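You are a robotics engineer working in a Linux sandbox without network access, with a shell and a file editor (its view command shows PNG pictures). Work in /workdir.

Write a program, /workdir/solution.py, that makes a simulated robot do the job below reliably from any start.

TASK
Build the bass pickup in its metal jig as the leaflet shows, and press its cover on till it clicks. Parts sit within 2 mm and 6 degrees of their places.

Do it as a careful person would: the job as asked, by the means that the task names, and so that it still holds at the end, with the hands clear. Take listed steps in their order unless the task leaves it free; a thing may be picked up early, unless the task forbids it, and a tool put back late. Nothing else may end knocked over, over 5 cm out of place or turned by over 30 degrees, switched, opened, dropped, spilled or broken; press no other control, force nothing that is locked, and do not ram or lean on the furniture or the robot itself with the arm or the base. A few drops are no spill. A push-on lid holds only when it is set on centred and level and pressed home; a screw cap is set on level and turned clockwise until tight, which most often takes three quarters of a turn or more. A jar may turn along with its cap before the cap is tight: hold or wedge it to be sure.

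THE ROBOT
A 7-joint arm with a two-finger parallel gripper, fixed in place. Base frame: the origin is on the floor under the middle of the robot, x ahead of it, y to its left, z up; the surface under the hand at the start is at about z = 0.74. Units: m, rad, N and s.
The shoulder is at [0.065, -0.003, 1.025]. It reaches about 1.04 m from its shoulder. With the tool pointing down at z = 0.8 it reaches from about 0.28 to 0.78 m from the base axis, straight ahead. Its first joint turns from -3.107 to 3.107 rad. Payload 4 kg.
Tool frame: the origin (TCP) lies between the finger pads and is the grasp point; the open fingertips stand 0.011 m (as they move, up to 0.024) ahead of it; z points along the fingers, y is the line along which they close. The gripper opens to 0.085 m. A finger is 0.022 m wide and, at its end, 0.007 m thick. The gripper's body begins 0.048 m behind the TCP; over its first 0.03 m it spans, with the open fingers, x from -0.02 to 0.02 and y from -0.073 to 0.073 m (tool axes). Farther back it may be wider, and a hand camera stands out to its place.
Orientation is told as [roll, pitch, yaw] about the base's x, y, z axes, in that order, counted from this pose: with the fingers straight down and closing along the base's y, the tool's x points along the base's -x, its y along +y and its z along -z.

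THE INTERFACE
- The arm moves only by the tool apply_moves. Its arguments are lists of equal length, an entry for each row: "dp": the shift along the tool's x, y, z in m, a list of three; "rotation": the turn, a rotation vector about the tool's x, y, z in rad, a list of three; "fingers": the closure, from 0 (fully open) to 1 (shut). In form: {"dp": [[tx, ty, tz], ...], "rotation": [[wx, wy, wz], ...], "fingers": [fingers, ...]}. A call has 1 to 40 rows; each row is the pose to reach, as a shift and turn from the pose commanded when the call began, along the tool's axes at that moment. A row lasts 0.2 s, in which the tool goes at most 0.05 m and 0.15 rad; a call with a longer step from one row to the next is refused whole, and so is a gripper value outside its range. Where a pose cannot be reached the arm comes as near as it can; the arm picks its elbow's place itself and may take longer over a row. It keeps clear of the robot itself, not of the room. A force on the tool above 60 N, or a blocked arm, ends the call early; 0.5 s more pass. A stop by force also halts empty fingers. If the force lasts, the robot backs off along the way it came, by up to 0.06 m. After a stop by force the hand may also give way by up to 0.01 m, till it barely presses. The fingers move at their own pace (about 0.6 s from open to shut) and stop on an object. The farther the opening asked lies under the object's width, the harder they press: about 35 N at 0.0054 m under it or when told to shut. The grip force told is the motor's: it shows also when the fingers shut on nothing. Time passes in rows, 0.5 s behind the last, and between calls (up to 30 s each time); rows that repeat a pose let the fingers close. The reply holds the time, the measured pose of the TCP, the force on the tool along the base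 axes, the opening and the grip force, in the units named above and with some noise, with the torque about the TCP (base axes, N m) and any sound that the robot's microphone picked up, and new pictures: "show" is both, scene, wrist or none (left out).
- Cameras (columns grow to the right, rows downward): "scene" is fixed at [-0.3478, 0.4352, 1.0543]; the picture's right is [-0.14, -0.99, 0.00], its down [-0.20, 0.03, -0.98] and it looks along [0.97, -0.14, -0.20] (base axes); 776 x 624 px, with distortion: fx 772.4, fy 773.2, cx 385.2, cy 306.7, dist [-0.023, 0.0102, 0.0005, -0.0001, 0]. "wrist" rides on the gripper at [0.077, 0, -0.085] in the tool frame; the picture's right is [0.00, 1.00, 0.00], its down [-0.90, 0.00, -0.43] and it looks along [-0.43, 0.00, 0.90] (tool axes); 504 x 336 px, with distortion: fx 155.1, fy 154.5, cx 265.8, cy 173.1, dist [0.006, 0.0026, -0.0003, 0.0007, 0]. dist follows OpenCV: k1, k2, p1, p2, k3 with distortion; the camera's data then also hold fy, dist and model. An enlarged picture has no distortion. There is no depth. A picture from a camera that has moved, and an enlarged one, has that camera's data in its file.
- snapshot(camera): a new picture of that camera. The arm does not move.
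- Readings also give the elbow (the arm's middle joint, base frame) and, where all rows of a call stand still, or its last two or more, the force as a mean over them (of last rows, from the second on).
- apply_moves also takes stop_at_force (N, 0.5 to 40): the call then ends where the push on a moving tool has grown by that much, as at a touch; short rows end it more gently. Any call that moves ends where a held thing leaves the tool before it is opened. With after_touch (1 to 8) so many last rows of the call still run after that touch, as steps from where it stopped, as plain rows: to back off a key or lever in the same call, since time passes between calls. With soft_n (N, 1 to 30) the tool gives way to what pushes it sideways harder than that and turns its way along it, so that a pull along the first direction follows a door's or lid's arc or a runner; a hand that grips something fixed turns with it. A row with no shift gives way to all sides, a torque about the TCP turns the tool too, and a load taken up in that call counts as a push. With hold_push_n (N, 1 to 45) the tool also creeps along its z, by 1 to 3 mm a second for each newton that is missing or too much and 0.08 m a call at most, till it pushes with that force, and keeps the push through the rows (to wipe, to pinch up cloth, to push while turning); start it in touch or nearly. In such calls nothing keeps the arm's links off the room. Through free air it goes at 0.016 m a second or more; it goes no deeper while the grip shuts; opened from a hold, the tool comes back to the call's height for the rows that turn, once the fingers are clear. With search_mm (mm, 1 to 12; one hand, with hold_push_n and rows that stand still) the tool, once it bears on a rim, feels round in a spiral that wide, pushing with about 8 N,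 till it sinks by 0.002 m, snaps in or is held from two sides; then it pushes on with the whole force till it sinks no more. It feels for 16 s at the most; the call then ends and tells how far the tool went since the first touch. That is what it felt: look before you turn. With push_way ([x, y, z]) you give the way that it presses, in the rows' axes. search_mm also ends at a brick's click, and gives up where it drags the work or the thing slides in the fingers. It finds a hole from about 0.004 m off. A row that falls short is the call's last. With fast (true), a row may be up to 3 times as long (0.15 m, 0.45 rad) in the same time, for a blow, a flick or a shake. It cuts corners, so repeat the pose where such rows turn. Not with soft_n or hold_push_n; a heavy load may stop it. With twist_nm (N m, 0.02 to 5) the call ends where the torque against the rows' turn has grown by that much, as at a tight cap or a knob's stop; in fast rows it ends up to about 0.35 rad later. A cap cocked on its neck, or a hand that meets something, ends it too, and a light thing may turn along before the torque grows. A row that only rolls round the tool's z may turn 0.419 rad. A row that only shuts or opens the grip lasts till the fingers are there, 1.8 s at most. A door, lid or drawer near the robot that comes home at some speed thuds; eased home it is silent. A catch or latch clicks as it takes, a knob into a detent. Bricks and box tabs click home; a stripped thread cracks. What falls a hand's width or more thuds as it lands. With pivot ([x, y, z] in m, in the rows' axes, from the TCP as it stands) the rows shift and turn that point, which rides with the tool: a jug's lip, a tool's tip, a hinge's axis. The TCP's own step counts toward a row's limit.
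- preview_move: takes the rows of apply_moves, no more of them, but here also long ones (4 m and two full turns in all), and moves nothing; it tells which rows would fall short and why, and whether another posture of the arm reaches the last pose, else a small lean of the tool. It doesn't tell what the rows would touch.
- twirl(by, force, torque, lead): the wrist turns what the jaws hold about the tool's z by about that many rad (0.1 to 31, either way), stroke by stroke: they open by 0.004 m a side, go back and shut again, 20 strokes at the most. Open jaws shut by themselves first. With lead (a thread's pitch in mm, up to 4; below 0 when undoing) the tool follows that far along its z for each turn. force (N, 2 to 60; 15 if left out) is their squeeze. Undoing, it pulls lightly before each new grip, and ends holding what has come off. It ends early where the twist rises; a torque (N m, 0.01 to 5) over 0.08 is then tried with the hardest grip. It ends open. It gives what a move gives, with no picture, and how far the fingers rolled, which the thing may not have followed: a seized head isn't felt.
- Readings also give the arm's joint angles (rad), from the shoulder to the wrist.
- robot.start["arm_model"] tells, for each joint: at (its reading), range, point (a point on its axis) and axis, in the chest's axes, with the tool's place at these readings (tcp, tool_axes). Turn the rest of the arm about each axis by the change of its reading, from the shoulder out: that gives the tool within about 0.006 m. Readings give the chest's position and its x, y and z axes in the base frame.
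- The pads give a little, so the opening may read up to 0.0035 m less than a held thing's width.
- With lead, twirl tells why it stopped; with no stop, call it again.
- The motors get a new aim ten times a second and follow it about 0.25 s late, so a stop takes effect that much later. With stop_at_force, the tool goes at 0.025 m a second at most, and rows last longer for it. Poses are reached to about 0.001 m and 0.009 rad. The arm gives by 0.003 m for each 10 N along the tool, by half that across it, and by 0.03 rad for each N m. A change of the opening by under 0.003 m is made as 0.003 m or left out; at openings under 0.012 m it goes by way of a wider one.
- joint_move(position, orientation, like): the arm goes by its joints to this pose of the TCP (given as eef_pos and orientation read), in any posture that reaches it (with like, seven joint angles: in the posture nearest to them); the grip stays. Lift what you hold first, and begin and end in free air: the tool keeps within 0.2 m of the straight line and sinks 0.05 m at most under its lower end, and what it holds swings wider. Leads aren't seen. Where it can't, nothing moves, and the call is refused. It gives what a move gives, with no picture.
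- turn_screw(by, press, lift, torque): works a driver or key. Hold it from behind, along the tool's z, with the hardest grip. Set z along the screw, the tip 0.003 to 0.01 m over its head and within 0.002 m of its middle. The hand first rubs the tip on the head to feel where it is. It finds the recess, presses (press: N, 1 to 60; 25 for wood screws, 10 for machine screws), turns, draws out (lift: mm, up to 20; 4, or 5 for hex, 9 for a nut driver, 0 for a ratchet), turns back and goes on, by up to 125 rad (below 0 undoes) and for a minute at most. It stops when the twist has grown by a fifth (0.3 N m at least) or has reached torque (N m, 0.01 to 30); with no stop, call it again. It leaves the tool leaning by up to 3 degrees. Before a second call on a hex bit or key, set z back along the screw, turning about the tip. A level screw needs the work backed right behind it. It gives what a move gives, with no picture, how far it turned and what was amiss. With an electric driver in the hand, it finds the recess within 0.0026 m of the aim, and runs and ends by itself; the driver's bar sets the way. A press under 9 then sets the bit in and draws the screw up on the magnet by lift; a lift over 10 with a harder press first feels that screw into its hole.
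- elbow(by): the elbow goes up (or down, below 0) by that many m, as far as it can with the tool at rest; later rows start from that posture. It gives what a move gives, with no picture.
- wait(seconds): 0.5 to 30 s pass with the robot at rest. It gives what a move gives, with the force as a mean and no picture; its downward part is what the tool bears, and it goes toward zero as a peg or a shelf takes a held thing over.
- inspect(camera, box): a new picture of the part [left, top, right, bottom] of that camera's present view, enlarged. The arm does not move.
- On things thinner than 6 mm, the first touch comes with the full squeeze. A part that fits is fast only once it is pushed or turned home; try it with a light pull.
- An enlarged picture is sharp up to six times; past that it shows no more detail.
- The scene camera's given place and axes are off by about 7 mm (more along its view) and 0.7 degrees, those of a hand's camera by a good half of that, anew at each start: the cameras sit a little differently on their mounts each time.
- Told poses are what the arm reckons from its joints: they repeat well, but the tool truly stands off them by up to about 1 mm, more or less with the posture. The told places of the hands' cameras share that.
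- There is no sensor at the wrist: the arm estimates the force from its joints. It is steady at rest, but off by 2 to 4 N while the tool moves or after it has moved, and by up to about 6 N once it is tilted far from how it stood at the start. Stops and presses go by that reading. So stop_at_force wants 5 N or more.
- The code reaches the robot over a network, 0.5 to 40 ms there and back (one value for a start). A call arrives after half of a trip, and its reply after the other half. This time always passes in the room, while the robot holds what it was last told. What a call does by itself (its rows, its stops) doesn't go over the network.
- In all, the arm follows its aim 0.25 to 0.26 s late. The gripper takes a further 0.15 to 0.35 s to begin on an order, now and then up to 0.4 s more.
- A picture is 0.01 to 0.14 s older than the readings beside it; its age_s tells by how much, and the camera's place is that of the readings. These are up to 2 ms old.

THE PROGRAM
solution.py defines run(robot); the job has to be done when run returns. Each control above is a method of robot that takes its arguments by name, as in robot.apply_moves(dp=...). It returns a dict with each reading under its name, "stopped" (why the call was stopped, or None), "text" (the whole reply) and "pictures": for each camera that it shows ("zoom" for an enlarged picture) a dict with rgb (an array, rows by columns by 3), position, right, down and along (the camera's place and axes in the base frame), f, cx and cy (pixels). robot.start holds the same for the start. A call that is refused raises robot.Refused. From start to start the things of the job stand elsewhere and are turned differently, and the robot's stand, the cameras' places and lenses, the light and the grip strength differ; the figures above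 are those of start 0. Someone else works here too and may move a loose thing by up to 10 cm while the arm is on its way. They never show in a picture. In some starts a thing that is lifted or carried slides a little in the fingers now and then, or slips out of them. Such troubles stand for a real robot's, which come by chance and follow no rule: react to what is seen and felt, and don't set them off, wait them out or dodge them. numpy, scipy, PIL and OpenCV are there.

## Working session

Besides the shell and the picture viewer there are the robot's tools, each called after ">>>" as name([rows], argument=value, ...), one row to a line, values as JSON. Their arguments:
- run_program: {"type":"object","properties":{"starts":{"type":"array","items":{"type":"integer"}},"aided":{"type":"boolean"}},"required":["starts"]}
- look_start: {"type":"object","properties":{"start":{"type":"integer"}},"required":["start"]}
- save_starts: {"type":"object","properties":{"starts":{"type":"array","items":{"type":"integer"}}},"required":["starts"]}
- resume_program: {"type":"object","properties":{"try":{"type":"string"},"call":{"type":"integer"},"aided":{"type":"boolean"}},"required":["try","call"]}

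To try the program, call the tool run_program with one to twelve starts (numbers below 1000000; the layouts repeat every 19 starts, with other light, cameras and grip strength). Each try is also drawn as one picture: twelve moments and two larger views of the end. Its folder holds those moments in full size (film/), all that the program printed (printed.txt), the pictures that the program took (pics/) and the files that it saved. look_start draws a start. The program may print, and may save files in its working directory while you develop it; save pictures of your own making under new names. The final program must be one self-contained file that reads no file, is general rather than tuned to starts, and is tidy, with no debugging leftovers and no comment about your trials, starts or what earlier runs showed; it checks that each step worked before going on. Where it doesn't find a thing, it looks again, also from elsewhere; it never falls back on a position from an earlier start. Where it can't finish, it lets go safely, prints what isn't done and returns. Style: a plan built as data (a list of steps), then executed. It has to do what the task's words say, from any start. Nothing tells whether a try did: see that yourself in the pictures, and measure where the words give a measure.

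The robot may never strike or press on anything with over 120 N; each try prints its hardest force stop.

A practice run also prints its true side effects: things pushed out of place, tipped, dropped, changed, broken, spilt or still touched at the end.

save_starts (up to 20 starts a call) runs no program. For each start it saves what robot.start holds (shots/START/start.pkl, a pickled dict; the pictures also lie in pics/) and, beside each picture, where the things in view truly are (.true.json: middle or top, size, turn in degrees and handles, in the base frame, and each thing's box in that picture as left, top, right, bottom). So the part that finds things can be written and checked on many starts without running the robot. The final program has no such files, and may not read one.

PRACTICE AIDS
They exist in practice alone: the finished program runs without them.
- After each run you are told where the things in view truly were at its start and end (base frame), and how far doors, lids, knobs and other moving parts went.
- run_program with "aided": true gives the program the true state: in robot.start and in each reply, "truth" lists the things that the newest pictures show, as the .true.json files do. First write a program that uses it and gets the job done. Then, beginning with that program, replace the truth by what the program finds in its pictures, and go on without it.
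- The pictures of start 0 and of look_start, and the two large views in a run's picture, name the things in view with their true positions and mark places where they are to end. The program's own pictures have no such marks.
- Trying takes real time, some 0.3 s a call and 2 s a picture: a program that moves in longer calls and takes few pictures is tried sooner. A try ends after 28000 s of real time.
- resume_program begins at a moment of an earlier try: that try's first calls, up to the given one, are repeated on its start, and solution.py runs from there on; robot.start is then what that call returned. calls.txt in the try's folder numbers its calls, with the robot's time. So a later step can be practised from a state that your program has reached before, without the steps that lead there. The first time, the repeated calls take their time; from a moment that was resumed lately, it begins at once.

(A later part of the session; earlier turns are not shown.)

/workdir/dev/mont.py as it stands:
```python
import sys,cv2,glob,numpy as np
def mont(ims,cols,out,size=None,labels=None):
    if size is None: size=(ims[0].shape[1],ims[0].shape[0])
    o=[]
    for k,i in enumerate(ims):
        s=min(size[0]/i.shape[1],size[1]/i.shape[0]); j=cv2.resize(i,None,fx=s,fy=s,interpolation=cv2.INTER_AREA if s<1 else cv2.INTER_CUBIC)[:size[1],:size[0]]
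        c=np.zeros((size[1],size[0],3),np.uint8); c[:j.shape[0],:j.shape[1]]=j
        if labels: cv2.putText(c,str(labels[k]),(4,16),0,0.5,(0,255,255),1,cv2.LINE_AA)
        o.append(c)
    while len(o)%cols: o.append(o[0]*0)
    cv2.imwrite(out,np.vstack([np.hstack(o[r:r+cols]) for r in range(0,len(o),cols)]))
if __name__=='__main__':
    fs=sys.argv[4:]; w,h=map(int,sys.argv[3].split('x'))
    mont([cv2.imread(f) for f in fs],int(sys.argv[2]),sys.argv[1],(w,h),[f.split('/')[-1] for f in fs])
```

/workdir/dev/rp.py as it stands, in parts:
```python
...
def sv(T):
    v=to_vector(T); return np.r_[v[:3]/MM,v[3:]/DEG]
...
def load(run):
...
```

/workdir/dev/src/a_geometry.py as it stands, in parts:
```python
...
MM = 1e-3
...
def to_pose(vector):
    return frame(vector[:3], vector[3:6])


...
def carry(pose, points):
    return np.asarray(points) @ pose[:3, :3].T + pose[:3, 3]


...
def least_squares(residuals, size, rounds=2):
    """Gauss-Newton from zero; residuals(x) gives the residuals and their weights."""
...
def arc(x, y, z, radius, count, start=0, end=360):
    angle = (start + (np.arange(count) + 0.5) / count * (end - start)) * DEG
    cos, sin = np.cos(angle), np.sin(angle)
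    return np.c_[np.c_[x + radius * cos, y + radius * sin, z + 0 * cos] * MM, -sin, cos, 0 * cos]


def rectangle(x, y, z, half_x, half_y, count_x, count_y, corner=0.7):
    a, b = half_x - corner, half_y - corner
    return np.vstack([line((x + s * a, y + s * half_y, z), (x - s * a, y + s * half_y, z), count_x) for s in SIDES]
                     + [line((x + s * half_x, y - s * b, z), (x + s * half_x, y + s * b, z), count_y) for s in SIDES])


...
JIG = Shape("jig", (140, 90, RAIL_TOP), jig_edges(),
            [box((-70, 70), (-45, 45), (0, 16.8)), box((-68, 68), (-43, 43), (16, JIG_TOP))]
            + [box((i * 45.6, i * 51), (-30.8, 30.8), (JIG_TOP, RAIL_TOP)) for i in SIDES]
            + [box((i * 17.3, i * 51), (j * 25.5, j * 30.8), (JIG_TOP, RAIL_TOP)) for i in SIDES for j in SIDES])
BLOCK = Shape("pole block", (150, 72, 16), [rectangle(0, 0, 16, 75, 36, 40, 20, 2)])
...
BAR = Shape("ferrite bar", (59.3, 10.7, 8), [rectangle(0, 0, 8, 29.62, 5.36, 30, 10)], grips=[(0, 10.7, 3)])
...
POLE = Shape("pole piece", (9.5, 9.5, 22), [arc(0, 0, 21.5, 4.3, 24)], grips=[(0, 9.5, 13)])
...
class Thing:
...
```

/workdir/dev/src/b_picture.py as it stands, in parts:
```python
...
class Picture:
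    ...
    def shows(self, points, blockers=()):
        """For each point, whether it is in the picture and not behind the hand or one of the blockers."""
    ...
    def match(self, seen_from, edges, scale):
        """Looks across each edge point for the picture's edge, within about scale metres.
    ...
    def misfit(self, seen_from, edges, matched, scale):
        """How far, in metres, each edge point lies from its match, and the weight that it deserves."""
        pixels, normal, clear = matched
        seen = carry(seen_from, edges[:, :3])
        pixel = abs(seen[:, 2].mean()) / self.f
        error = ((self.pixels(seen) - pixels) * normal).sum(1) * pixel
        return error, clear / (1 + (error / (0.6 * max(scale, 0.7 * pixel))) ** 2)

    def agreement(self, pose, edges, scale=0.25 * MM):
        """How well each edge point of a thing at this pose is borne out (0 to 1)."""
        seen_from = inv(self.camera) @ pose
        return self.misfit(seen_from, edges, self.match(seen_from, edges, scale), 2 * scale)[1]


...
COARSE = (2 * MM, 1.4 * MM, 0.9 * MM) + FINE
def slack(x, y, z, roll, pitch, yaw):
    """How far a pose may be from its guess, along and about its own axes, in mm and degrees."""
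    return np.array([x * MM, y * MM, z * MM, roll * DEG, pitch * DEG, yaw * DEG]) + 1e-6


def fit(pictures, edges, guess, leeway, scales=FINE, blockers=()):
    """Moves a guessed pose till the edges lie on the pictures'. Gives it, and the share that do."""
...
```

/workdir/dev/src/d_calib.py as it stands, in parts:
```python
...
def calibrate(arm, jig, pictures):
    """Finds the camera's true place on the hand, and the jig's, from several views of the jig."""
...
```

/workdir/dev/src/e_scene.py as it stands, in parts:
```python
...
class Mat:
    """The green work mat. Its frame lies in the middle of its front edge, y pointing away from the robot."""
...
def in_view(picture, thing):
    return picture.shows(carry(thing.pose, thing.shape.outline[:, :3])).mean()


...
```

View /workdir/v/a.png

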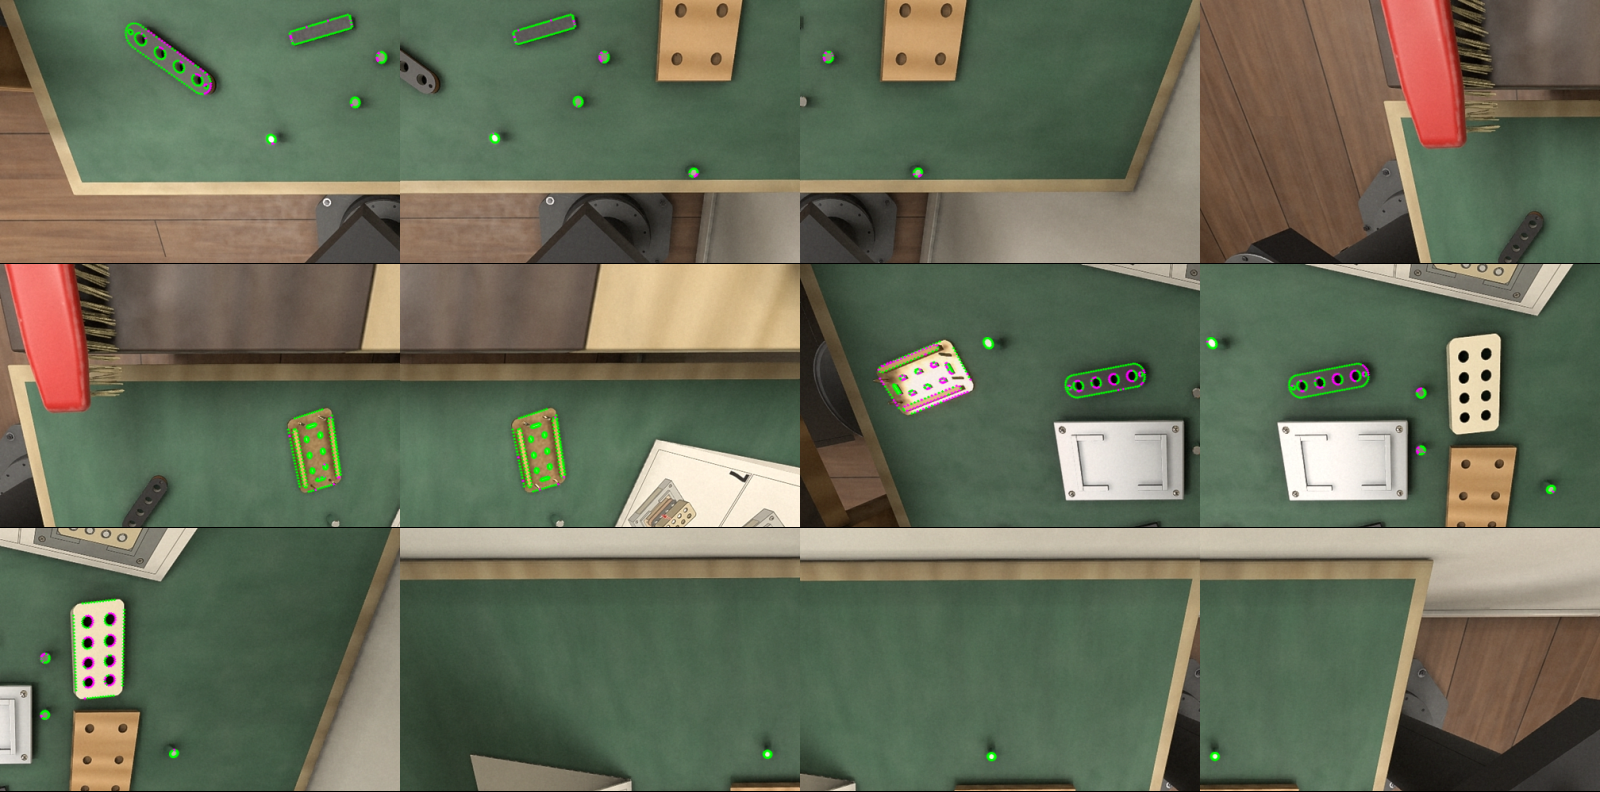

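```bash
cd /workdir && cat > dev/u4.py <<'E'
from rp import *
for run in sys.argv[1:]:
    D,P,T=load(run); a=P[0].arm
    jig=Thing(JIG,D['jig']); tl=[p for p in P if p.tag=='tile' and in_view(p,jig)>.6]
    for p in tl:
        pose,q=fit([p],JIG.edges,jig.pose,slack(3,3,1,0,0,1),COARSE); print(sv(inv(jig.pose)@pose),round(q,2),sv(inv(jig.pose)@p.camera)[:3])
    a.mount=D['m0']; calibrate(a,jig,[p for p in P if p.tag=='jig']+tl); print(sv(jig.pose))
    mat=Mat([p for p in P if p.tag=='over'],jig.pose[2,3])
    for p in P:
        if p.tag!='tile': continue
        for t in T:
            if in_view(p,t)>.9 and t.shape in (POLE,BAR):
                pose,q=fit([p],t.shape.edges,t.pose,slack(3,3,0,0,0,1),COARSE); print((pose-t.pose)[:2,3]*1e3,end=' ')
    print()
E
python3 dev/u4.py 013_start8 013_start11
```

```text
[-0.86  0.98 -0.65  0.    0.    0.08] 0.54 [ 73.34  87.42 396.12]
[-0.76  0.86 -0.9   0.    0.    0.09] 0.56 [ 73.34  87.42 396.12]
strays [[-0.09, -0.07, 0.03, -0.11, -0.12, 0.37], [-0.04, 0.02, -0.03, -0.15, 0.44, -0.28], [-0.11, -0.12, 0.47, -0.39, -0.1, 0.19], [-0.07, -0.08, -0.06, 0.36, -0.33, -0.11], [0.05, 0.18, -0.06, 0.14, -0.09, -0.02], [0.31, -0.2, -0.02, 0.5, 0.73, 0.16], [-0.01, -0.21, 0.29, 0.15, 0.21, -0.95], [-0.0, 0.15, -0.12, -0.02, 0.47, -0.01], [-0.03, 0.2, -0.22, -0.36, -0.62, 0.29], [0.0, 0.13, -0.3, -0.09, -0.51, 0.36]] mount [ 1.1  -2.72 -2.34 16.16 -5.   -3.14]
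[433.48 405.94 739.82   0.     0.   -45.02]
[0.73 1.09] [1.47 0.12] [1.31 1.13] [1.62 0.09] [1.35 1.14] [1.51 0.14] [-0.56  0.2 ] [-0.48  0.27] [0.   1.21] [0.05 1.32] [0.74 1.57] [-0.25  1.81] [0.19 1.05] [0.03 1.35] [0.56 1.65] [-0.35  1.81] [0.18 1.79] [0.9  0.76] [1.07 0.7 ] 
[-1.51  1.29 -0.54  0.    0.    0.12] 0.51 [ 61.96  89.05 393.31]
[-1.49  1.24 -0.5   0.    0.    0.17] 0.54 [ 61.96  89.05 393.31]
strays [[-0.03, -0.03, 0.08, -0.06, 0.19, -0.36], [-0.13, 0.06, 0.04, -0.24, 0.43, 0.04], [-0.09, -0.05, 0.4, -0.07, -0.19, 0.15], [0.18, -0.11, 0.03, 0.35, 0.01, 0.16], [0.0, -0.08, -0.15, 0.52, 0.0, -0.61], [-0.0, -0.26, 0.22, 0.68, 0.29, 0.43], [0.21, -0.01, -0.16, -0.1, 0.08, -0.51], [-0.13, -0.12, -0.0, 0.27, 0.38, -0.07], [-0.02, 0.29, -0.23, -0.69, -0.62, 0.25], [-0.0, 0.28, -0.23, -0.69, -0.58, 0.54]] mount [-2.92  3.    2.6  -0.26  1.26  7.15]
[326.76 441.22 740.16   0.     0.   -44.99]
[0.33 0.97] [0.61 0.96] [0.07 0.35] [0.77 0.84] [0.26 0.96] [0.5  1.01] [-0.06  1.3 ] [-0.12  0.36] [0.67 0.84] [0.   1.43] [-0.27  0.55] [-0.1   1.13] [-0.04  1.07] [-0.16  1.6 ] [-0.27  0.43] [0.31 0.8 ] [-0.18  1.56] [-0.38  0.37] [0.18 0.77] [1.11 1.4 ] [1.24 1.42] [1.16 1.32] 
```

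```bash
cd /workdir && cat > dev/u5.py <<'E'
from rp import *
D,P,T=load('013_start8'); b=[t for t in T if t.shape is BLOCK][0]
V=[p for p in P if in_view(p,b)>.5 and p.tag!='over']; print([(p.tag,round(in_view(p,b),2)) for p in V])
def model(d): return np.vstack([rectangle(0,0,16,d[0],d[1],40,20,2)]+[arc(i*d[2],j*d[3],16,d[4],16) for i in(-1.5,-.5,.5,1.5) for j in(-1,1)])
best=max(((a,c) for a in np.arange(30,42,1.) for c in np.arange(12,22,1.)),key=lambda k:sum(p.agreement(b.pose,model([75,36,*k,5.2])[120:],MM).sum() for p in V)); print(best)
d=np.array([75,36,*best,5.2]); V=[(p,b.pose) for p in V]; n=5
for sig in (1.5,1,.6,.4,.3):
    ms=[p.shows(carry(T,model(d)[:,:3])) for p,T in V]
    ob=[p.match(inv(p.camera)@T,model(d)[m],sig*MM) for (p,T),m in zip(V,ms)]
    def res(x):
        E=model(d+x[:n]*1e3); R,W=zip(*[p.misfit(inv(p.camera)@T@to_pose(x[n+6*j:][:6]),E[m],o,sig*MM) for j,((p,T),o,m) in enumerate(zip(V,ob,ms))])
        return np.r_[np.concatenate(R)/1e-4,x[:n]/.01,x[n:]/np.tile(slack(2,2,.5,0,0,1),len(V))],np.r_[np.concatenate(W),np.ones(len(x))]
    x=least_squares(res,n+6*len(V)); d+=x[:n]*1e3; V=[(p,T@to_pose(x[n+6*j:][:6])) for j,(p,T) in enumerate(V)]
print(d)
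E
python3 dev/u5.py
```

```text
[('tile', np.float64(0.57)), ('tile', np.float64(0.57))]
(np.float64(38.0), np.float64(19.0))
[75.12 36.46 37.94 18.94  5.02]
```

```bash
cd /workdir && ls -la . dev dev/src runs | head -100 && wc -l dev/src/*.py && cat dev/src/a_geometry.py
```

```text
.:
total 68
drwxr-xr-x  8 agent agent  4096 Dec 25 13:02 .
drwxr-xr-x 22 root  root   4096 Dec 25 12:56 ..
drwxr-xr-x  3 agent agent  4096 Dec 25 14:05 dev
drwxr-xr-x  2 agent agent  4096 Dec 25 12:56 pics
drwxr-xr-x 24 agent agent  4096 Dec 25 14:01 runs
drwxr-xr-x 21 agent agent  4096 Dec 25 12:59 shots
-rw-r--r--  1 agent agent 35646 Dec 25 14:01 solution.py
drwxr-xr-x  3 agent agent  4096 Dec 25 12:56 start0
drwxr-xr-x  2 agent agent  4096 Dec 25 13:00 v

dev:
total 392
drwxr-xr-x 3 agent agent   4096 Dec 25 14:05 .
drwxr-xr-x 8 agent agent   4096 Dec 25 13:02 ..
-rw-r--r-- 1 agent agent   2685 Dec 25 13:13 core0.py
-rw-r--r-- 1 agent agent    964 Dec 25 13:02 e1.py
-rw-r--r-- 1 agent agent   1077 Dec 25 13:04 e2.py
-rw-r--r-- 1 agent agent   2442 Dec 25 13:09 e3.py
-rw-r--r-- 1 agent agent    612 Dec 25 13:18 e4.py
-rw-r--r-- 1 agent agent 255951 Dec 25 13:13 fits.pkl
-rw-r--r-- 1 agent agent   1888 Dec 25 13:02 lib0.py
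-rw-r--r-- 1 agent agent    839 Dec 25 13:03 mont.py
-rw-r--r-- 1 agent agent    899 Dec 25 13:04 off.py
-rw-r--r-- 1 agent agent   1547 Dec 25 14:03 rp.py
drwxr-xr-x 2 agent agent   4096 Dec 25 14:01 src
-rw-r--r-- 1 agent agent   1091 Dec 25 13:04 t1.py
-rw-r--r-- 1 agent agent    866 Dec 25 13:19 t10.py
-rw-r--r-- 1 agent agent    891 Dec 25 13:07 t2.py
-rw-r--r-- 1 agent agent    688 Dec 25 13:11 t3.py
-rw-r--r-- 1 agent agent    244 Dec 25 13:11 t4.py
-rw-r--r-- 1 agent agent   4902 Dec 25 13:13 t5.py
-rw-r--r-- 1 agent agent   1229 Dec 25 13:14 t6.py
-rw-r--r-- 1 agent agent    251 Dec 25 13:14 t6h.py
-rw-r--r-- 1 agent agent   2792 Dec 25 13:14 t7.py
-rw-r--r-- 1 agent agent   2910 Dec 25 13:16 t7b.py
-rw-r--r-- 1 agent agent   1247 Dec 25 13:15 t8.py
-rw-r--r-- 1 agent agent    684 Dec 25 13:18 t9.py
-rw-r--r-- 1 agent agent    849 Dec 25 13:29 u1.py
-rw-r--r-- 1 agent agent   2002 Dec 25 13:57 u2.py
-rw-r--r-- 1 agent agent    956 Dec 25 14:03 u3.py
-rw-r--r-- 1 agent agent    731 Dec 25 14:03 u4.py
-rw-r--r-- 1 agent agent   1155 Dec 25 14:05 u5.py
-rw-r--r-- 1 agent agent   6190 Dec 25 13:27 x1.py
-rw-r--r-- 1 agent agent   1683 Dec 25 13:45 x2.py
-rw-r--r-- 1 agent agent   1675 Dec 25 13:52 x3.py
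-rw-r--r-- 1 agent agent   3196 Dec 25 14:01 x4.py

dev/src:
total 52
drwxr-xr-x 2 agent agent 4096 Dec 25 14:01 .
drwxr-xr-x 3 agent agent 4096 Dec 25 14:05 ..
-rw-r--r-- 1 agent agent 9480 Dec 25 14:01 a_geometry.py
-rw-r--r-- 1 agent agent 7693 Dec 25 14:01 b_picture.py
-rw-r--r-- 1 agent agent 4416 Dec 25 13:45 c_arm.py
-rw-r--r-- 1 agent agent 2097 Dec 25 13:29 d_calib.py
-rw-r--r-- 1 agent agent 8764 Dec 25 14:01 e_scene.py

runs:
total 96
drwxr-xr-x 24 agent agent 4096 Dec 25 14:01 .
drwxr-xr-x  8 agent agent 4096 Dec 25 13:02 ..
drwxr-xr-x  4 agent agent 4096 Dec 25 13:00 002_start6
drwxr-xr-x  4 agent agent 4096 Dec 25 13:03 003_start6
drwxr-xr-x  4 agent agent 4096 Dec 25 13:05 004_start0
drwxr-xr-x  4 agent agent 4096 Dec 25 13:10 005_start0
drwxr-xr-x  4 agent agent 4096 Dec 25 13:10 005_start1
drwxr-xr-x  4 agent agent 4096 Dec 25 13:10 005_start2
drwxr-xr-x  4 agent agent 4096 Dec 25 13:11 005_start3
drwxr-xr-x  4 agent agent 4096 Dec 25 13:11 005_start4
drwxr-xr-x  4 agent agent 4096 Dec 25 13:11 005_start5
drwxr-xr-x  4 agent agent 4096 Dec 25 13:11 005_start6
drwxr-xr-x  4 agent agent 4096 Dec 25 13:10 005_start7
drwxr-xr-x  4 agent agent 4096 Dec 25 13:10 005_start8
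drwxr-xr-x  4 agent agent 4096 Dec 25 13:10 005_start9
drwxr-xr-x  4 agent agent 4096 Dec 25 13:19 006_start4
drwxr-xr-x  4 agent agent 4096 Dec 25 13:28 007_start4
drwxr-xr-x  4 agent agent 4096 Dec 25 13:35 008_start4
drwxr-xr-x  4 agent agent 4096 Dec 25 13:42 009_start4
drwxr-xr-x  4 agent agent 4096 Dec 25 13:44 010_start4
drwxr-xr-x  4 agent agent 4096 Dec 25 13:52 011_start4
drwxr-xr-x  4 agent agent 4096 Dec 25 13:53 012_start4
drwxr-xr-x  4 agent agent 4096 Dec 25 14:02 013_start11
drwxr-xr-x  4 agent agent 4096 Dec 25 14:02 013_start8
  243 dev/src/a_geometry.py
  158 dev/src/b_picture.py
  103 dev/src/c_arm.py
   39 dev/src/d_calib.py
  175 dev/src/e_scene.py
  718 total
"""Builds a bass pickup in its jig, in the leaflet's order, and presses the cover on till it clicks.

The wrist camera surveys the mat and is calibrated on the jig. Parts are found by fitting their edges
to its pictures. Each one is picked up, measured in the fingers, lined up with what is already in the
jig, set in under a force limit and checked before the next one. Lengths are in metres, except for the
drawings of the parts and of the hand, which are in millimetres.
"""
import itertools
from dataclasses import dataclass

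import cv2
import numpy as np
from numpy.linalg import inv, norm
from scipy import ndimage
from scipy.spatial.transform import Rotation

MM = 1e-3
DEG = np.pi / 180
SIDES = (1, -1)


class Trouble(Exception):
    """Something did not go as it should."""


# ---------------------------------------------------------------- poses and boxes

def frame(xyz=(0, 0, 0), turn=(0, 0, 0)):
    """The pose at xyz, turned by a rotation vector."""
    pose = np.eye(4)
    pose[:3, :3] = cv2.Rodrigues(np.array(turn, float))[0]
    pose[:3, 3] = xyz
    return pose


def spin(yaw):
    return frame(turn=(0, 0, yaw))


def rise(height):
    return frame((0, 0, height))


def to_pose(vector):
    return frame(vector[:3], vector[3:6])


def to_vector(pose):
    return np.r_[pose[:3, 3], Rotation.from_matrix(pose[:3, :3]).as_rotvec()]


def carry(pose, points):
    return np.asarray(points) @ pose[:3, :3].T + pose[:3, 3]


def wrap(angle):
    return (angle + np.pi) % (2 * np.pi) - np.pi


def heading(pose):
    return np.arctan2(pose[1, 0], pose[0, 0])


def slant(pose):
    """The angle between a pose's z axis and the vertical."""
    return np.arccos(min(1.0, abs(pose[2, 2])))


def apart(a, b):
    """The horizontal distance between two poses."""
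    return norm(a[:2, 3] - b[:2, 3])


def box(x, y, z):
    """A box as its lowest and highest corner, from three spans in mm."""
    return np.sort(np.array([x, y, z], float), axis=1).T * MM


def corners(bounds):
    return np.array(list(itertools.product(*np.transpose(bounds))))


def skin(boxes, spacing):
    """Points all over the faces of some boxes."""
    points = []
    for low, high in boxes:
        ticks = [np.linspace(a, b, int((b - a) / spacing) + 2) for a, b in zip(low, high)]
        grid = np.stack(np.meshgrid(*ticks), -1).reshape(-1, 3)
        points.append(grid[(np.isclose(grid, low) | np.isclose(grid, high)).any(1)])
    return np.vstack(points)


def box_distance(boxes, points):
    """The least distance from some points to some boxes; below zero where one is inside."""
    beyond = np.maximum(boxes[:, None, 0] - points, points - boxes[:, None, 1])
    return (norm(np.maximum(beyond, 0), axis=2) + np.minimum(beyond.max(2), 0)).min(initial=1.0)


def screened(boxes, eye, points):
    """For each point, whether one of the boxes stands between it and the eye."""
    rays = points - eye + 1e-12
    cuts = (boxes[:, :, None] - eye) / rays
    enter, leave = cuts.min(1).max(2), cuts.max(1).min(2)
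    return ((enter < leave) & (enter > 0) & (enter < 0.995)).any(0)


def least_squares(residuals, size, rounds=2):
    """Gauss-Newton from zero; residuals(x) gives the residuals and their weights."""
    x = np.zeros(size)
    for _ in range(rounds):
        error, weight = residuals(x)
        slope = np.array([residuals(x + 1e-6 * axis)[0] - error for axis in np.eye(size)]).T / 1e-6
        x = x - np.linalg.solve(slope.T @ (slope * weight[:, None]), slope.T @ (weight * error))
    return x


# ---------------------------------------------------------------- drawings of the parts
# A part's origin is the middle of its foot and its x axis runs along it. An edge is a row of
# points, each with the edge's direction there.

def line(a, b, count):
    a, b = np.array(a, float), np.array(b, float)
    along = (np.arange(count)[:, None] + 0.5) / count
    return np.c_[(a + along * (b - a)) * MM, np.tile((b - a) / norm(b - a), (count, 1))]


def arc(x, y, z, radius, count, start=0, end=360):
    angle = (start + (np.arange(count) + 0.5) / count * (end - start)) * DEG
    cos, sin = np.cos(angle), np.sin(angle)
    return np.c_[np.c_[x + radius * cos, y + radius * sin, z + 0 * cos] * MM, -sin, cos, 0 * cos]


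def rectangle(x, y, z, half_x, half_y, count_x, count_y, corner=0.7):
    a, b = half_x - corner, half_y - corner
    return np.vstack([line((x + s * a, y + s * half_y, z), (x - s * a, y + s * half_y, z), count_x) for s in SIDES]
                     + [line((x + s * half_x, y - s * b, z), (x + s * half_x, y + s * b, z), count_y) for s in SIDES])


class Shape:
    """A kind of thing: its size, its edges, the boxes that make it up, and where it can be gripped.

    The first of the edges is its outline. A grip is (middle, width, height): where across the part the
    pads close, how far apart they then are, and how high over its foot the fingertips stand."""

    def __init__(self, name, size, edges, boxes=None, grips=()):
        edges = list(edges)
        self.name = name
        self.size = np.array(size) * MM
        self.outline, self.edges = edges[0], np.vstack(edges)
        self.bounds = box((-size[0] / 2, size[0] / 2), (-size[1] / 2, size[1] / 2), (0, size[2]))
        self.boxes = np.array(boxes or [self.bounds])
        self.skin = skin(self.boxes, 4 * MM)
        self.grips = np.array(grips) * MM


COLUMNS = (-28.5, -9.5, 9.5, 28.5)
ROW = 11.1
JIG_TOP = 18.5
RAIL_TOP = 23.0


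def jig_edges():
    yield rectangle(0, 0, 16.8, 69.71, 44.81, 30, 20, 3)
    for i, j in itertools.product(SIDES, SIDES):
        yield arc(i * 60.89, j * 35.94, 18.8, 3.99, 12)
        yield line((i * 17.24, j * 26.4, RAIL_TOP), (i * 17.24, j * 29.8, RAIL_TOP), 3)
        for x, y in ((45.55, 25.44), (51.03, 30.79)):
            yield line((i * x, 0, RAIL_TOP), (i * x, j * (y - 1), RAIL_TOP), 8)
            yield line((i * 18.2, j * y, RAIL_TOP), (i * (x - 1), j * y, RAIL_TOP), 10)


def baseplate_edges():
    yield rectangle(0, 0, 2, 45, 24.75, 20, 12, 8)
    for s in SIDES:
        yield rectangle(0, s * 19.64, 10, 35, 2.28, 16, 2)
        yield rectangle(s * 32.07, 0, 5.9, 1.47, 4.98, 2, 8)
        for x in (-19, 0, 19):
            yield rectangle(x, s * 7.74, 5.9, 2.96, 1.78, 5, 2)


def bobbin_edges():
    yield np.vstack([line((s * 31.2, s * 10.7, 12), (-s * 31.2, s * 10.7, 12), 24) for s in SIDES]
                    + [arc(s * 31.2, 0, 12, 10.7, 16, -90 * s, 180 - 90 * s) for s in SIDES])
    for x, radius, count in [(38, 1.8, 8), (-38, 1.8, 8)] + [(x, 4.91, 20) for x in COLUMNS]:
        yield arc(x, 0, 12, radius, count)


JIG = Shape("jig", (140, 90, RAIL_TOP), jig_edges(),
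            [box((-70, 70), (-45, 45), (0, 16.8)), box((-68, 68), (-43, 43), (16, JIG_TOP))]
            + [box((i * 45.6, i * 51), (-30.8, 30.8), (JIG_TOP, RAIL_TOP)) for i in SIDES]
            + [box((i * 17.3, i * 51), (j * 25.5, j * 30.8), (JIG_TOP, RAIL_TOP)) for i in SIDES for j in SIDES])
BLOCK = Shape("pole block", (150, 72, 16), [rectangle(0, 0, 16, 75, 36, 40, 20, 2)])
BASEPLATE = Shape("baseplate", (90, 49.5, 22), baseplate_edges(),
                  [box((-44, 44), (-24.5, 24.5), (0, 2))]
                  + [box((-35, 35), (s * 17.4, s * 21.9), (2, 10)) for s in SIDES]
                  + [box((i * 36.5, i * 39.5), (j * 9.6, j * 12.6), (2, 22)) for i in SIDES for j in SIDES],
                  grips=[(0, 43.8, 4), (19.64, 4.6, 7), (-19.64, 4.6, 7)])
BAR = Shape("ferrite bar", (59.3, 10.7, 8), [rectangle(0, 0, 8, 29.62, 5.36, 30, 10)], grips=[(0, 10.7, 3)])
BOBBIN = Shape("bobbin", (83.8, 21.4, 12), bobbin_edges(),
               [box((-34, 34), (-10.7, 10.7), (0, 12)), box((-41.9, 41.9), (-6, 6), (0, 12))], grips=[(0, 21.4, 6)])
POLE = Shape("pole piece", (9.5, 9.5, 22), [arc(0, 0, 21.5, 4.3, 24)], grips=[(0, 9.5, 13)])
COVER = Shape("cover", (89.7, 49.4, 22),
              [rectangle(0, 0, 22, 44.85, 24.7, 24, 12, 8)]
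              + [arc(x, s * ROW, 22, 5.28, 16) for x in COLUMNS for s in SIDES], grips=[(0, 49.4, 10)])

# A pole seen from close by, from its -x side: its flat top, the chamfer below that, and its foot.
POLE_CLOSE_UP = np.vstack([arc(0, 0, 22, 3.83, 40), arc(0, 0, 21.03, 4.8, 14, 100, 260), arc(0, 0, 0.3, 4.75, 14, 125, 235)])


@dataclass(eq=False)
class Thing:
    shape: Shape
    pose: np.ndarray

    def corners(self, margin=0.0):
        return carry(self.pose, corners(self.shape.bounds + [[-margin, -margin, 0], [margin, margin, 0]]))

    def skin(self):
        return carry(self.pose, self.shape.skin)


# ---------------------------------------------------------------- drawing of the hand

FULL_OPENING = 0.085
FINGERS_DOWN = np.diag([-1.0, 1.0, -1.0, 1.0])


def tip_reach(opening):
    """How far the fingertips stand ahead of the TCP; they swing forward as they shut."""
    return np.sqrt(0.0575 ** 2 - (opening / 2 - 0.0055) ** 2) - 0.033


def hand_boxes(opening):
    pad, tip = opening / 2 / MM, tip_reach(opening) / MM
    boxes = [box((-20, 20), (-40, 40), (-110, -48)), box((-46, 46), (-46, 46), (-300, -110)),
             box((-38, 38), (-38, 38), (-110, -68)), box((-58, 100), (-17, 17), (-115, -72)),
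             box((0, 80), (-46, 46), (-160, -135))]
    for s in SIDES:
        boxes += [box((-11, 11), (s * pad, s * (pad + 7)), (tip - 6, tip)),
                  box((-11, 11), (s * pad, s * (pad + 13)), (tip - 38, tip - 6)),
                  box((-20, 20), (s * pad, s * (63 + pad / 4)), (-110, tip - 38))]
    return np.array(boxes)
```

```bash
cd /workdir && cat dev/src/b_picture.py dev/src/c_arm.py
```

```text
# ---------------------------------------------------------------- pictures

def told_pose(shot):
    """The camera's pose that comes with a picture."""
    axes = np.transpose([shot["right"], shot["down"], shot["along"]])
    return frame(shot["position"], Rotation.from_matrix(axes).as_rotvec())


def slopes(image):
    return [cv2.Scharr(image, -1, dx, 1 - dx, scale=1 / 32) for dx in (1, 0)]


def disc(radius):
    size = 2 * int(round(radius)) + 1
    return cv2.getStructuringElement(cv2.MORPH_ELLIPSE, (size, size))


class Picture:
    """A picture from the wrist camera, with the pose and opening that the hand had."""

    def __init__(self, shot, arm):
        self.arm, self.tool, self.opening = arm, arm.pose, arm.opening
        self.rgb, self.f = shot["rgb"], shot["f"]
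        self.centre = np.array([shot["cx"], shot["cy"]]) - 0.5
        self.size = np.array(self.rgb.shape[1::-1])
        r, g, b = cv2.split(cv2.GaussianBlur(np.sqrt(self.rgb.astype(np.float32) + 4), (0, 0), 0.8))
        self.tones = cv2.merge([(r + g + b) / 3, 1.5 * (g - r), g - b])
        self.slopes = slopes(self.tones)
        self.tint = cv2.GaussianBlur(np.where(g > 0.99 * b, 2 * np.log(g / r), 0), (0, 0), 0.7)

    @property
    def camera(self):
        return self.tool @ self.arm.mount

    def pixels(self, seen):
        """The pixels of points given in the camera's frame."""
        return self.centre + self.f * seen[..., :2] / np.maximum(seen[..., 2:], 1e-4)

    def project(self, points):
        return self.pixels(carry(inv(self.camera), points))

    def on_plane(self, pixels, z):
        """The points at height z that lie under some pixels."""
        camera = self.camera
        rays = np.c_[(pixels - self.centre) / self.f, np.ones(len(pixels))] @ camera[:3, :3].T
        return camera[:3, 3] + rays * (camera[2, 3] - z) / np.maximum(-rays[:, 2:], 0.2)

    def sample(self, mask, points):
        """A mask's values at the pixels of some points; False outside the picture."""
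        pixels = np.rint(np.clip(self.project(points), -1, self.size)).astype(int) + 1
        return np.pad(mask, 1)[pixels[..., 1], pixels[..., 0]]

    def silhouettes(self, things, margin):
        mask = np.zeros(self.rgb.shape[:2], np.uint8)
        for thing in things:
            points = thing.corners(margin)
            if carry(inv(self.camera), points)[:, 2].min() > 0.02:
                cv2.fillConvexPoly(mask, cv2.convexHull(np.rint(self.project(points)).astype(np.int32)), 1)
        return mask > 0

    def pixel_size(self, pose):
        return carry(inv(self.camera), pose[:3, 3])[2] / self.f

    def shows(self, points, blockers=()):
        """For each point, whether it is in the picture and not behind the hand or one of the blockers."""
        pixels, eye = self.project(points), self.camera[:3, 3]
        shown = ((pixels > 3) & (pixels < self.size - 4)).all(1)
        hand = hand_boxes(self.opening) + [[-MM / 2], [MM / 2]]
        solids = [(self.tool, hand[hand[:, 1, 0] < 0.04])] + [(t.pose, t.shape.boxes) for t in blockers]
        for pose, boxes in solids:
            back = inv(pose)
            shown &= ~screened(boxes, carry(back, eye), carry(back, points))
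        return shown

    def match(self, seen_from, edges, scale):
        """Looks across each edge point for the picture's edge, within about scale metres.

        Gives the pixels found, the edges' normals, and how clear each edge is (0 to 1)."""
        seen = carry(seen_from, edges[:, :3])
        pixels = self.pixels(seen)
        along = self.pixels(carry(seen_from, edges[:, :3] + 1e-4 * edges[:, 3:])) - pixels
        along /= norm(along, axis=1, keepdims=True) + 1e-12
        normal = along[:, ::-1] * [1, -1]
        spread = np.clip(scale * self.f / np.median(seen[:, 2]), 0.7, 20)
        steps = np.arange(-np.ceil(2.5 * spread), np.ceil(2.5 * spread) + 0.1, 0.5)
        probes = (pixels[:, None] + steps[:, None] * normal[:, None]).astype(np.float32)
        gx, gy = (cv2.remap(slope, probes, None, cv2.INTER_LINEAR) for slope in self.slopes)
        across, lengthwise = (norm(gx * way[:, :1, None] + gy * way[:, 1:, None], axis=2) for way in (normal, along))
        left, middle, right = across[:, :-2], across[:, 1:-1], across[:, 2:]
        peak = (middle >= left) & (middle > right) & (middle > 2 * lengthwise[:, 1:-1])
        clear = peak * middle ** 2 / (middle ** 2 + 0.15 ** 2)
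        best = np.arange(len(edges)), (clear * np.exp(-0.5 * (steps[1:-1] / spread) ** 2)).argmax(1)
        bend = np.maximum(2 * middle[best] - left[best] - right[best], 1e-6)
        shift = steps[1:-1][best[1]] + np.clip(0.25 * (right[best] - left[best]) / bend, -0.5, 0.5)
        return pixels + shift[:, None] * normal, normal, clear[best]

    def misfit(self, seen_from, edges, matched, scale):
        """How far, in metres, each edge point lies from its match, and the weight that it deserves."""
        pixels, normal, clear = matched
        seen = carry(seen_from, edges[:, :3])
        pixel = abs(seen[:, 2].mean()) / self.f
        error = ((self.pixels(seen) - pixels) * normal).sum(1) * pixel
        return error, clear / (1 + (error / (0.6 * max(scale, 0.7 * pixel))) ** 2)

    def agreement(self, pose, edges, scale=0.25 * MM):
        """How well each edge point of a thing at this pose is borne out (0 to 1)."""
        seen_from = inv(self.camera) @ pose
        return self.misfit(seen_from, edges, self.match(seen_from, edges, scale), 2 * scale)[1]


EDGE_NOISE = 0.4 * MM
FINE = (0.6 * MM, 0.4 * MM, 0.25 * MM, 0.2 * MM)
COARSE = (2 * MM, 1.4 * MM, 0.9 * MM) + FINE


def slack(x, y, z, roll, pitch, yaw):
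    """How far a pose may be from its guess, along and about its own axes, in mm and degrees."""
    return np.array([x * MM, y * MM, z * MM, roll * DEG, pitch * DEG, yaw * DEG]) + 1e-6


def fit(pictures, edges, guess, leeway, scales=FINE, blockers=()):
    """Moves a guessed pose till the edges lie on the pictures'. Gives it, and the share that do."""
    views = [(p, edges[p.shows(carry(guess, edges[:, :3]), blockers)]) for p in pictures]
    views = [(p, inv(p.camera) @ guess, shown) for p, shown in views if len(shown) >= 8]
    if not views:
        return guess, 0.0
    moved = np.zeros(6)
    for scale in scales:
        matches = [p.match(seen_from @ to_pose(moved), shown, scale) for p, seen_from, shown in views]

        def residuals(x):
            step = to_pose(moved + x)
            errors, weights = zip(*(p.misfit(seen_from @ step, shown, matched, scale)
                                    for (p, seen_from, shown), matched in zip(views, matches)))
            return (np.r_[np.concatenate(errors) / EDGE_NOISE, (moved + x) / leeway],
                    np.r_[np.concatenate(weights), np.ones(6)])

        moved = moved + least_squares(residuals, 6)
    pose = guess @ to_pose(moved)
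    return pose, np.concatenate([p.agreement(pose, shown) for p, _, shown in views]).mean()


def best_guess(picture, edges, guesses, scale, blockers=()):
    """Of some poses, the one whose edges lie best on the picture's."""
    shown = edges[picture.shows(carry(guesses[len(guesses) // 2], edges[:, :3]), blockers)]
    shown = shown[::len(shown) // 100 + 1]
    if len(shown) < 8:
        return guesses[len(guesses) // 2]
    return max(guesses, key=lambda pose: picture.agreement(pose, shown, scale).sum())


def shifted(pose, span, step, height_span=0.0):
    """The poses on a grid around one, along its own axes."""
    ticks = np.arange(-span, span + 1e-9, step)
    heights = np.arange(-height_span, height_span + 1e-9, 2 * step)
    return [pose @ frame(xyz) for xyz in itertools.product(ticks, ticks, heights)]


# ---------------------------------------------------------------- the arm

SHOULDER = np.array([0.06, 0.0, 1.025])
WRIST_BEHIND_TCP = 0.3095
REACH = 0.72
ROLL_LIMIT = 2.55


def posture(tool):
    """A tool pose as place, lean and yaw; the yaw is counted as the last joint would wind to it."""
    axis = np.cross([0, 0, -1.0], tool[:3, 2])
    lean = axis / np.sinc(slant(tool) / np.pi)
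    yaw = heading(frame(turn=-lean) @ tool @ FINGERS_DOWN)
    return np.r_[tool[:3, 3], lean[:2], neutral_yaw(tool) + wrap(yaw - neutral_yaw(tool))]


def from_posture(p):
    return frame(p[:3], (p[3], p[4], 0)) @ spin(p[5]) @ FINGERS_DOWN


def wrist_centre(tool):
    return carry(tool, (0, 0, -WRIST_BEHIND_TCP))


def neutral_yaw(tool):
    """The yaw at which the last joint is in the middle of its range, with the tool at this place."""
    x, y, _ = wrist_centre(tool)
    return np.arctan2(y, x) - np.pi


def reachable(tool):
    return (0.33 < norm(wrist_centre(tool) - SHOULDER) < REACH
            and abs(posture(tool)[5] - neutral_yaw(tool)) < ROLL_LIMIT)


def between(start, end, stride, turn=0.12):
    """Evenly spaced tool poses from one to another, without the first."""
    a, b = posture(start), posture(end)
    count = int(max(norm((b - a)[:3]) / stride, (norm((b - a)[3:5]) + abs((b - a)[5])) / turn)) + 1
    return [from_posture(a + (b - a) * (i + 1) / count) for i in range(count)]


class Arm:
    """Moves the hand and takes pictures with its camera."""

    def __init__(self, robot):
        self.robot = robot
        self.closure = 0.0
        self.heard = []
        self.take_readings(robot.start)
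        self.aim = self.pose                    # the commanded pose, from which a call's rows count
        self.lens = robot.start["pictures"]["wrist"]
        self.mount = inv(self.pose) @ told_pose(self.lens)

    def take_readings(self, reply):
        turn = Rotation.from_euler("xyz", reply["orientation"]).as_rotvec()
        self.pose = frame(reply["eef_pos"], turn) @ FINGERS_DOWN
        self.opening = max(reply["width"], 0.0)
        self.force = np.array(reply["wrist_force"])
        self.stopped = reply["stopped"]
        if "heard" in reply:
            self.heard.append(str(reply["heard"]))

    def send(self, rows, in_touch=False, **options):
        """Goes through tool poses, one to a row, till the last one or a stop."""
        for first in range(0, len(rows), 40):
            batch = rows[first:first + 40]
            moves = np.array([to_vector(inv(self.aim) @ row) for row in batch])
            reply = self.robot.apply_moves(dp=moves[:, :3].tolist(), rotation=moves[:, 3:].tolist(),
                                           fingers=[self.closure] * len(moves), **options)
            self.take_readings(reply)
            lag = to_vector(inv(batch[-1]) @ self.pose)
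            strayed = not in_touch and (norm(lag[:3]) > 2.5 * MM or norm(lag[3:]) > DEG)
            if self.stopped or strayed or "now the measured one" in reply["text"]:
                self.aim = self.pose
                return
            self.aim = batch[-1] if in_touch else batch[-1] @ to_pose(lag / 5)

    def move(self, *stations, stride=0.035, **options):
        """Goes in straight lines through some tool poses, pausing at each."""
        rows = [self.aim]
        for station in stations:
            rows += between(rows[-1], station, stride) + [station]
        self.send(rows[1:], **options)

    def set_opening(self, opening):
        self.closure = float(np.clip(1 - opening / FULL_OPENING, 0, 1))
        self.send([self.aim] * 3, in_touch=True)

    def look(self, points=None):
        """A picture that just takes in the points, or else the whole view."""
        full = np.array(self.lens["rgb"].shape[1::-1], float)
        low, high = np.zeros(2), full
        if points is not None:
            seen = carry(inv(self.pose @ self.mount), points)
            pixels = self.lens["f"] * seen[:, :2] / np.maximum(seen[:, 2:], 0.01) + [self.lens["cx"], self.lens["cy"]]
            low, high = np.clip(pixels.min(0), 0, full), np.clip(pixels.max(0), 0, full)
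        size = full * np.clip(((high - low + 6) / full).max(), 1 / 6, 1)
        corner = np.clip((low + high - size) / 2, 0, full - size)
        reply = self.robot.inspect(camera="wrist", box=[int(edge) for edge in (*corner, *(corner + size))])
        return Picture(reply["pictures"]["zoom"], self)
```

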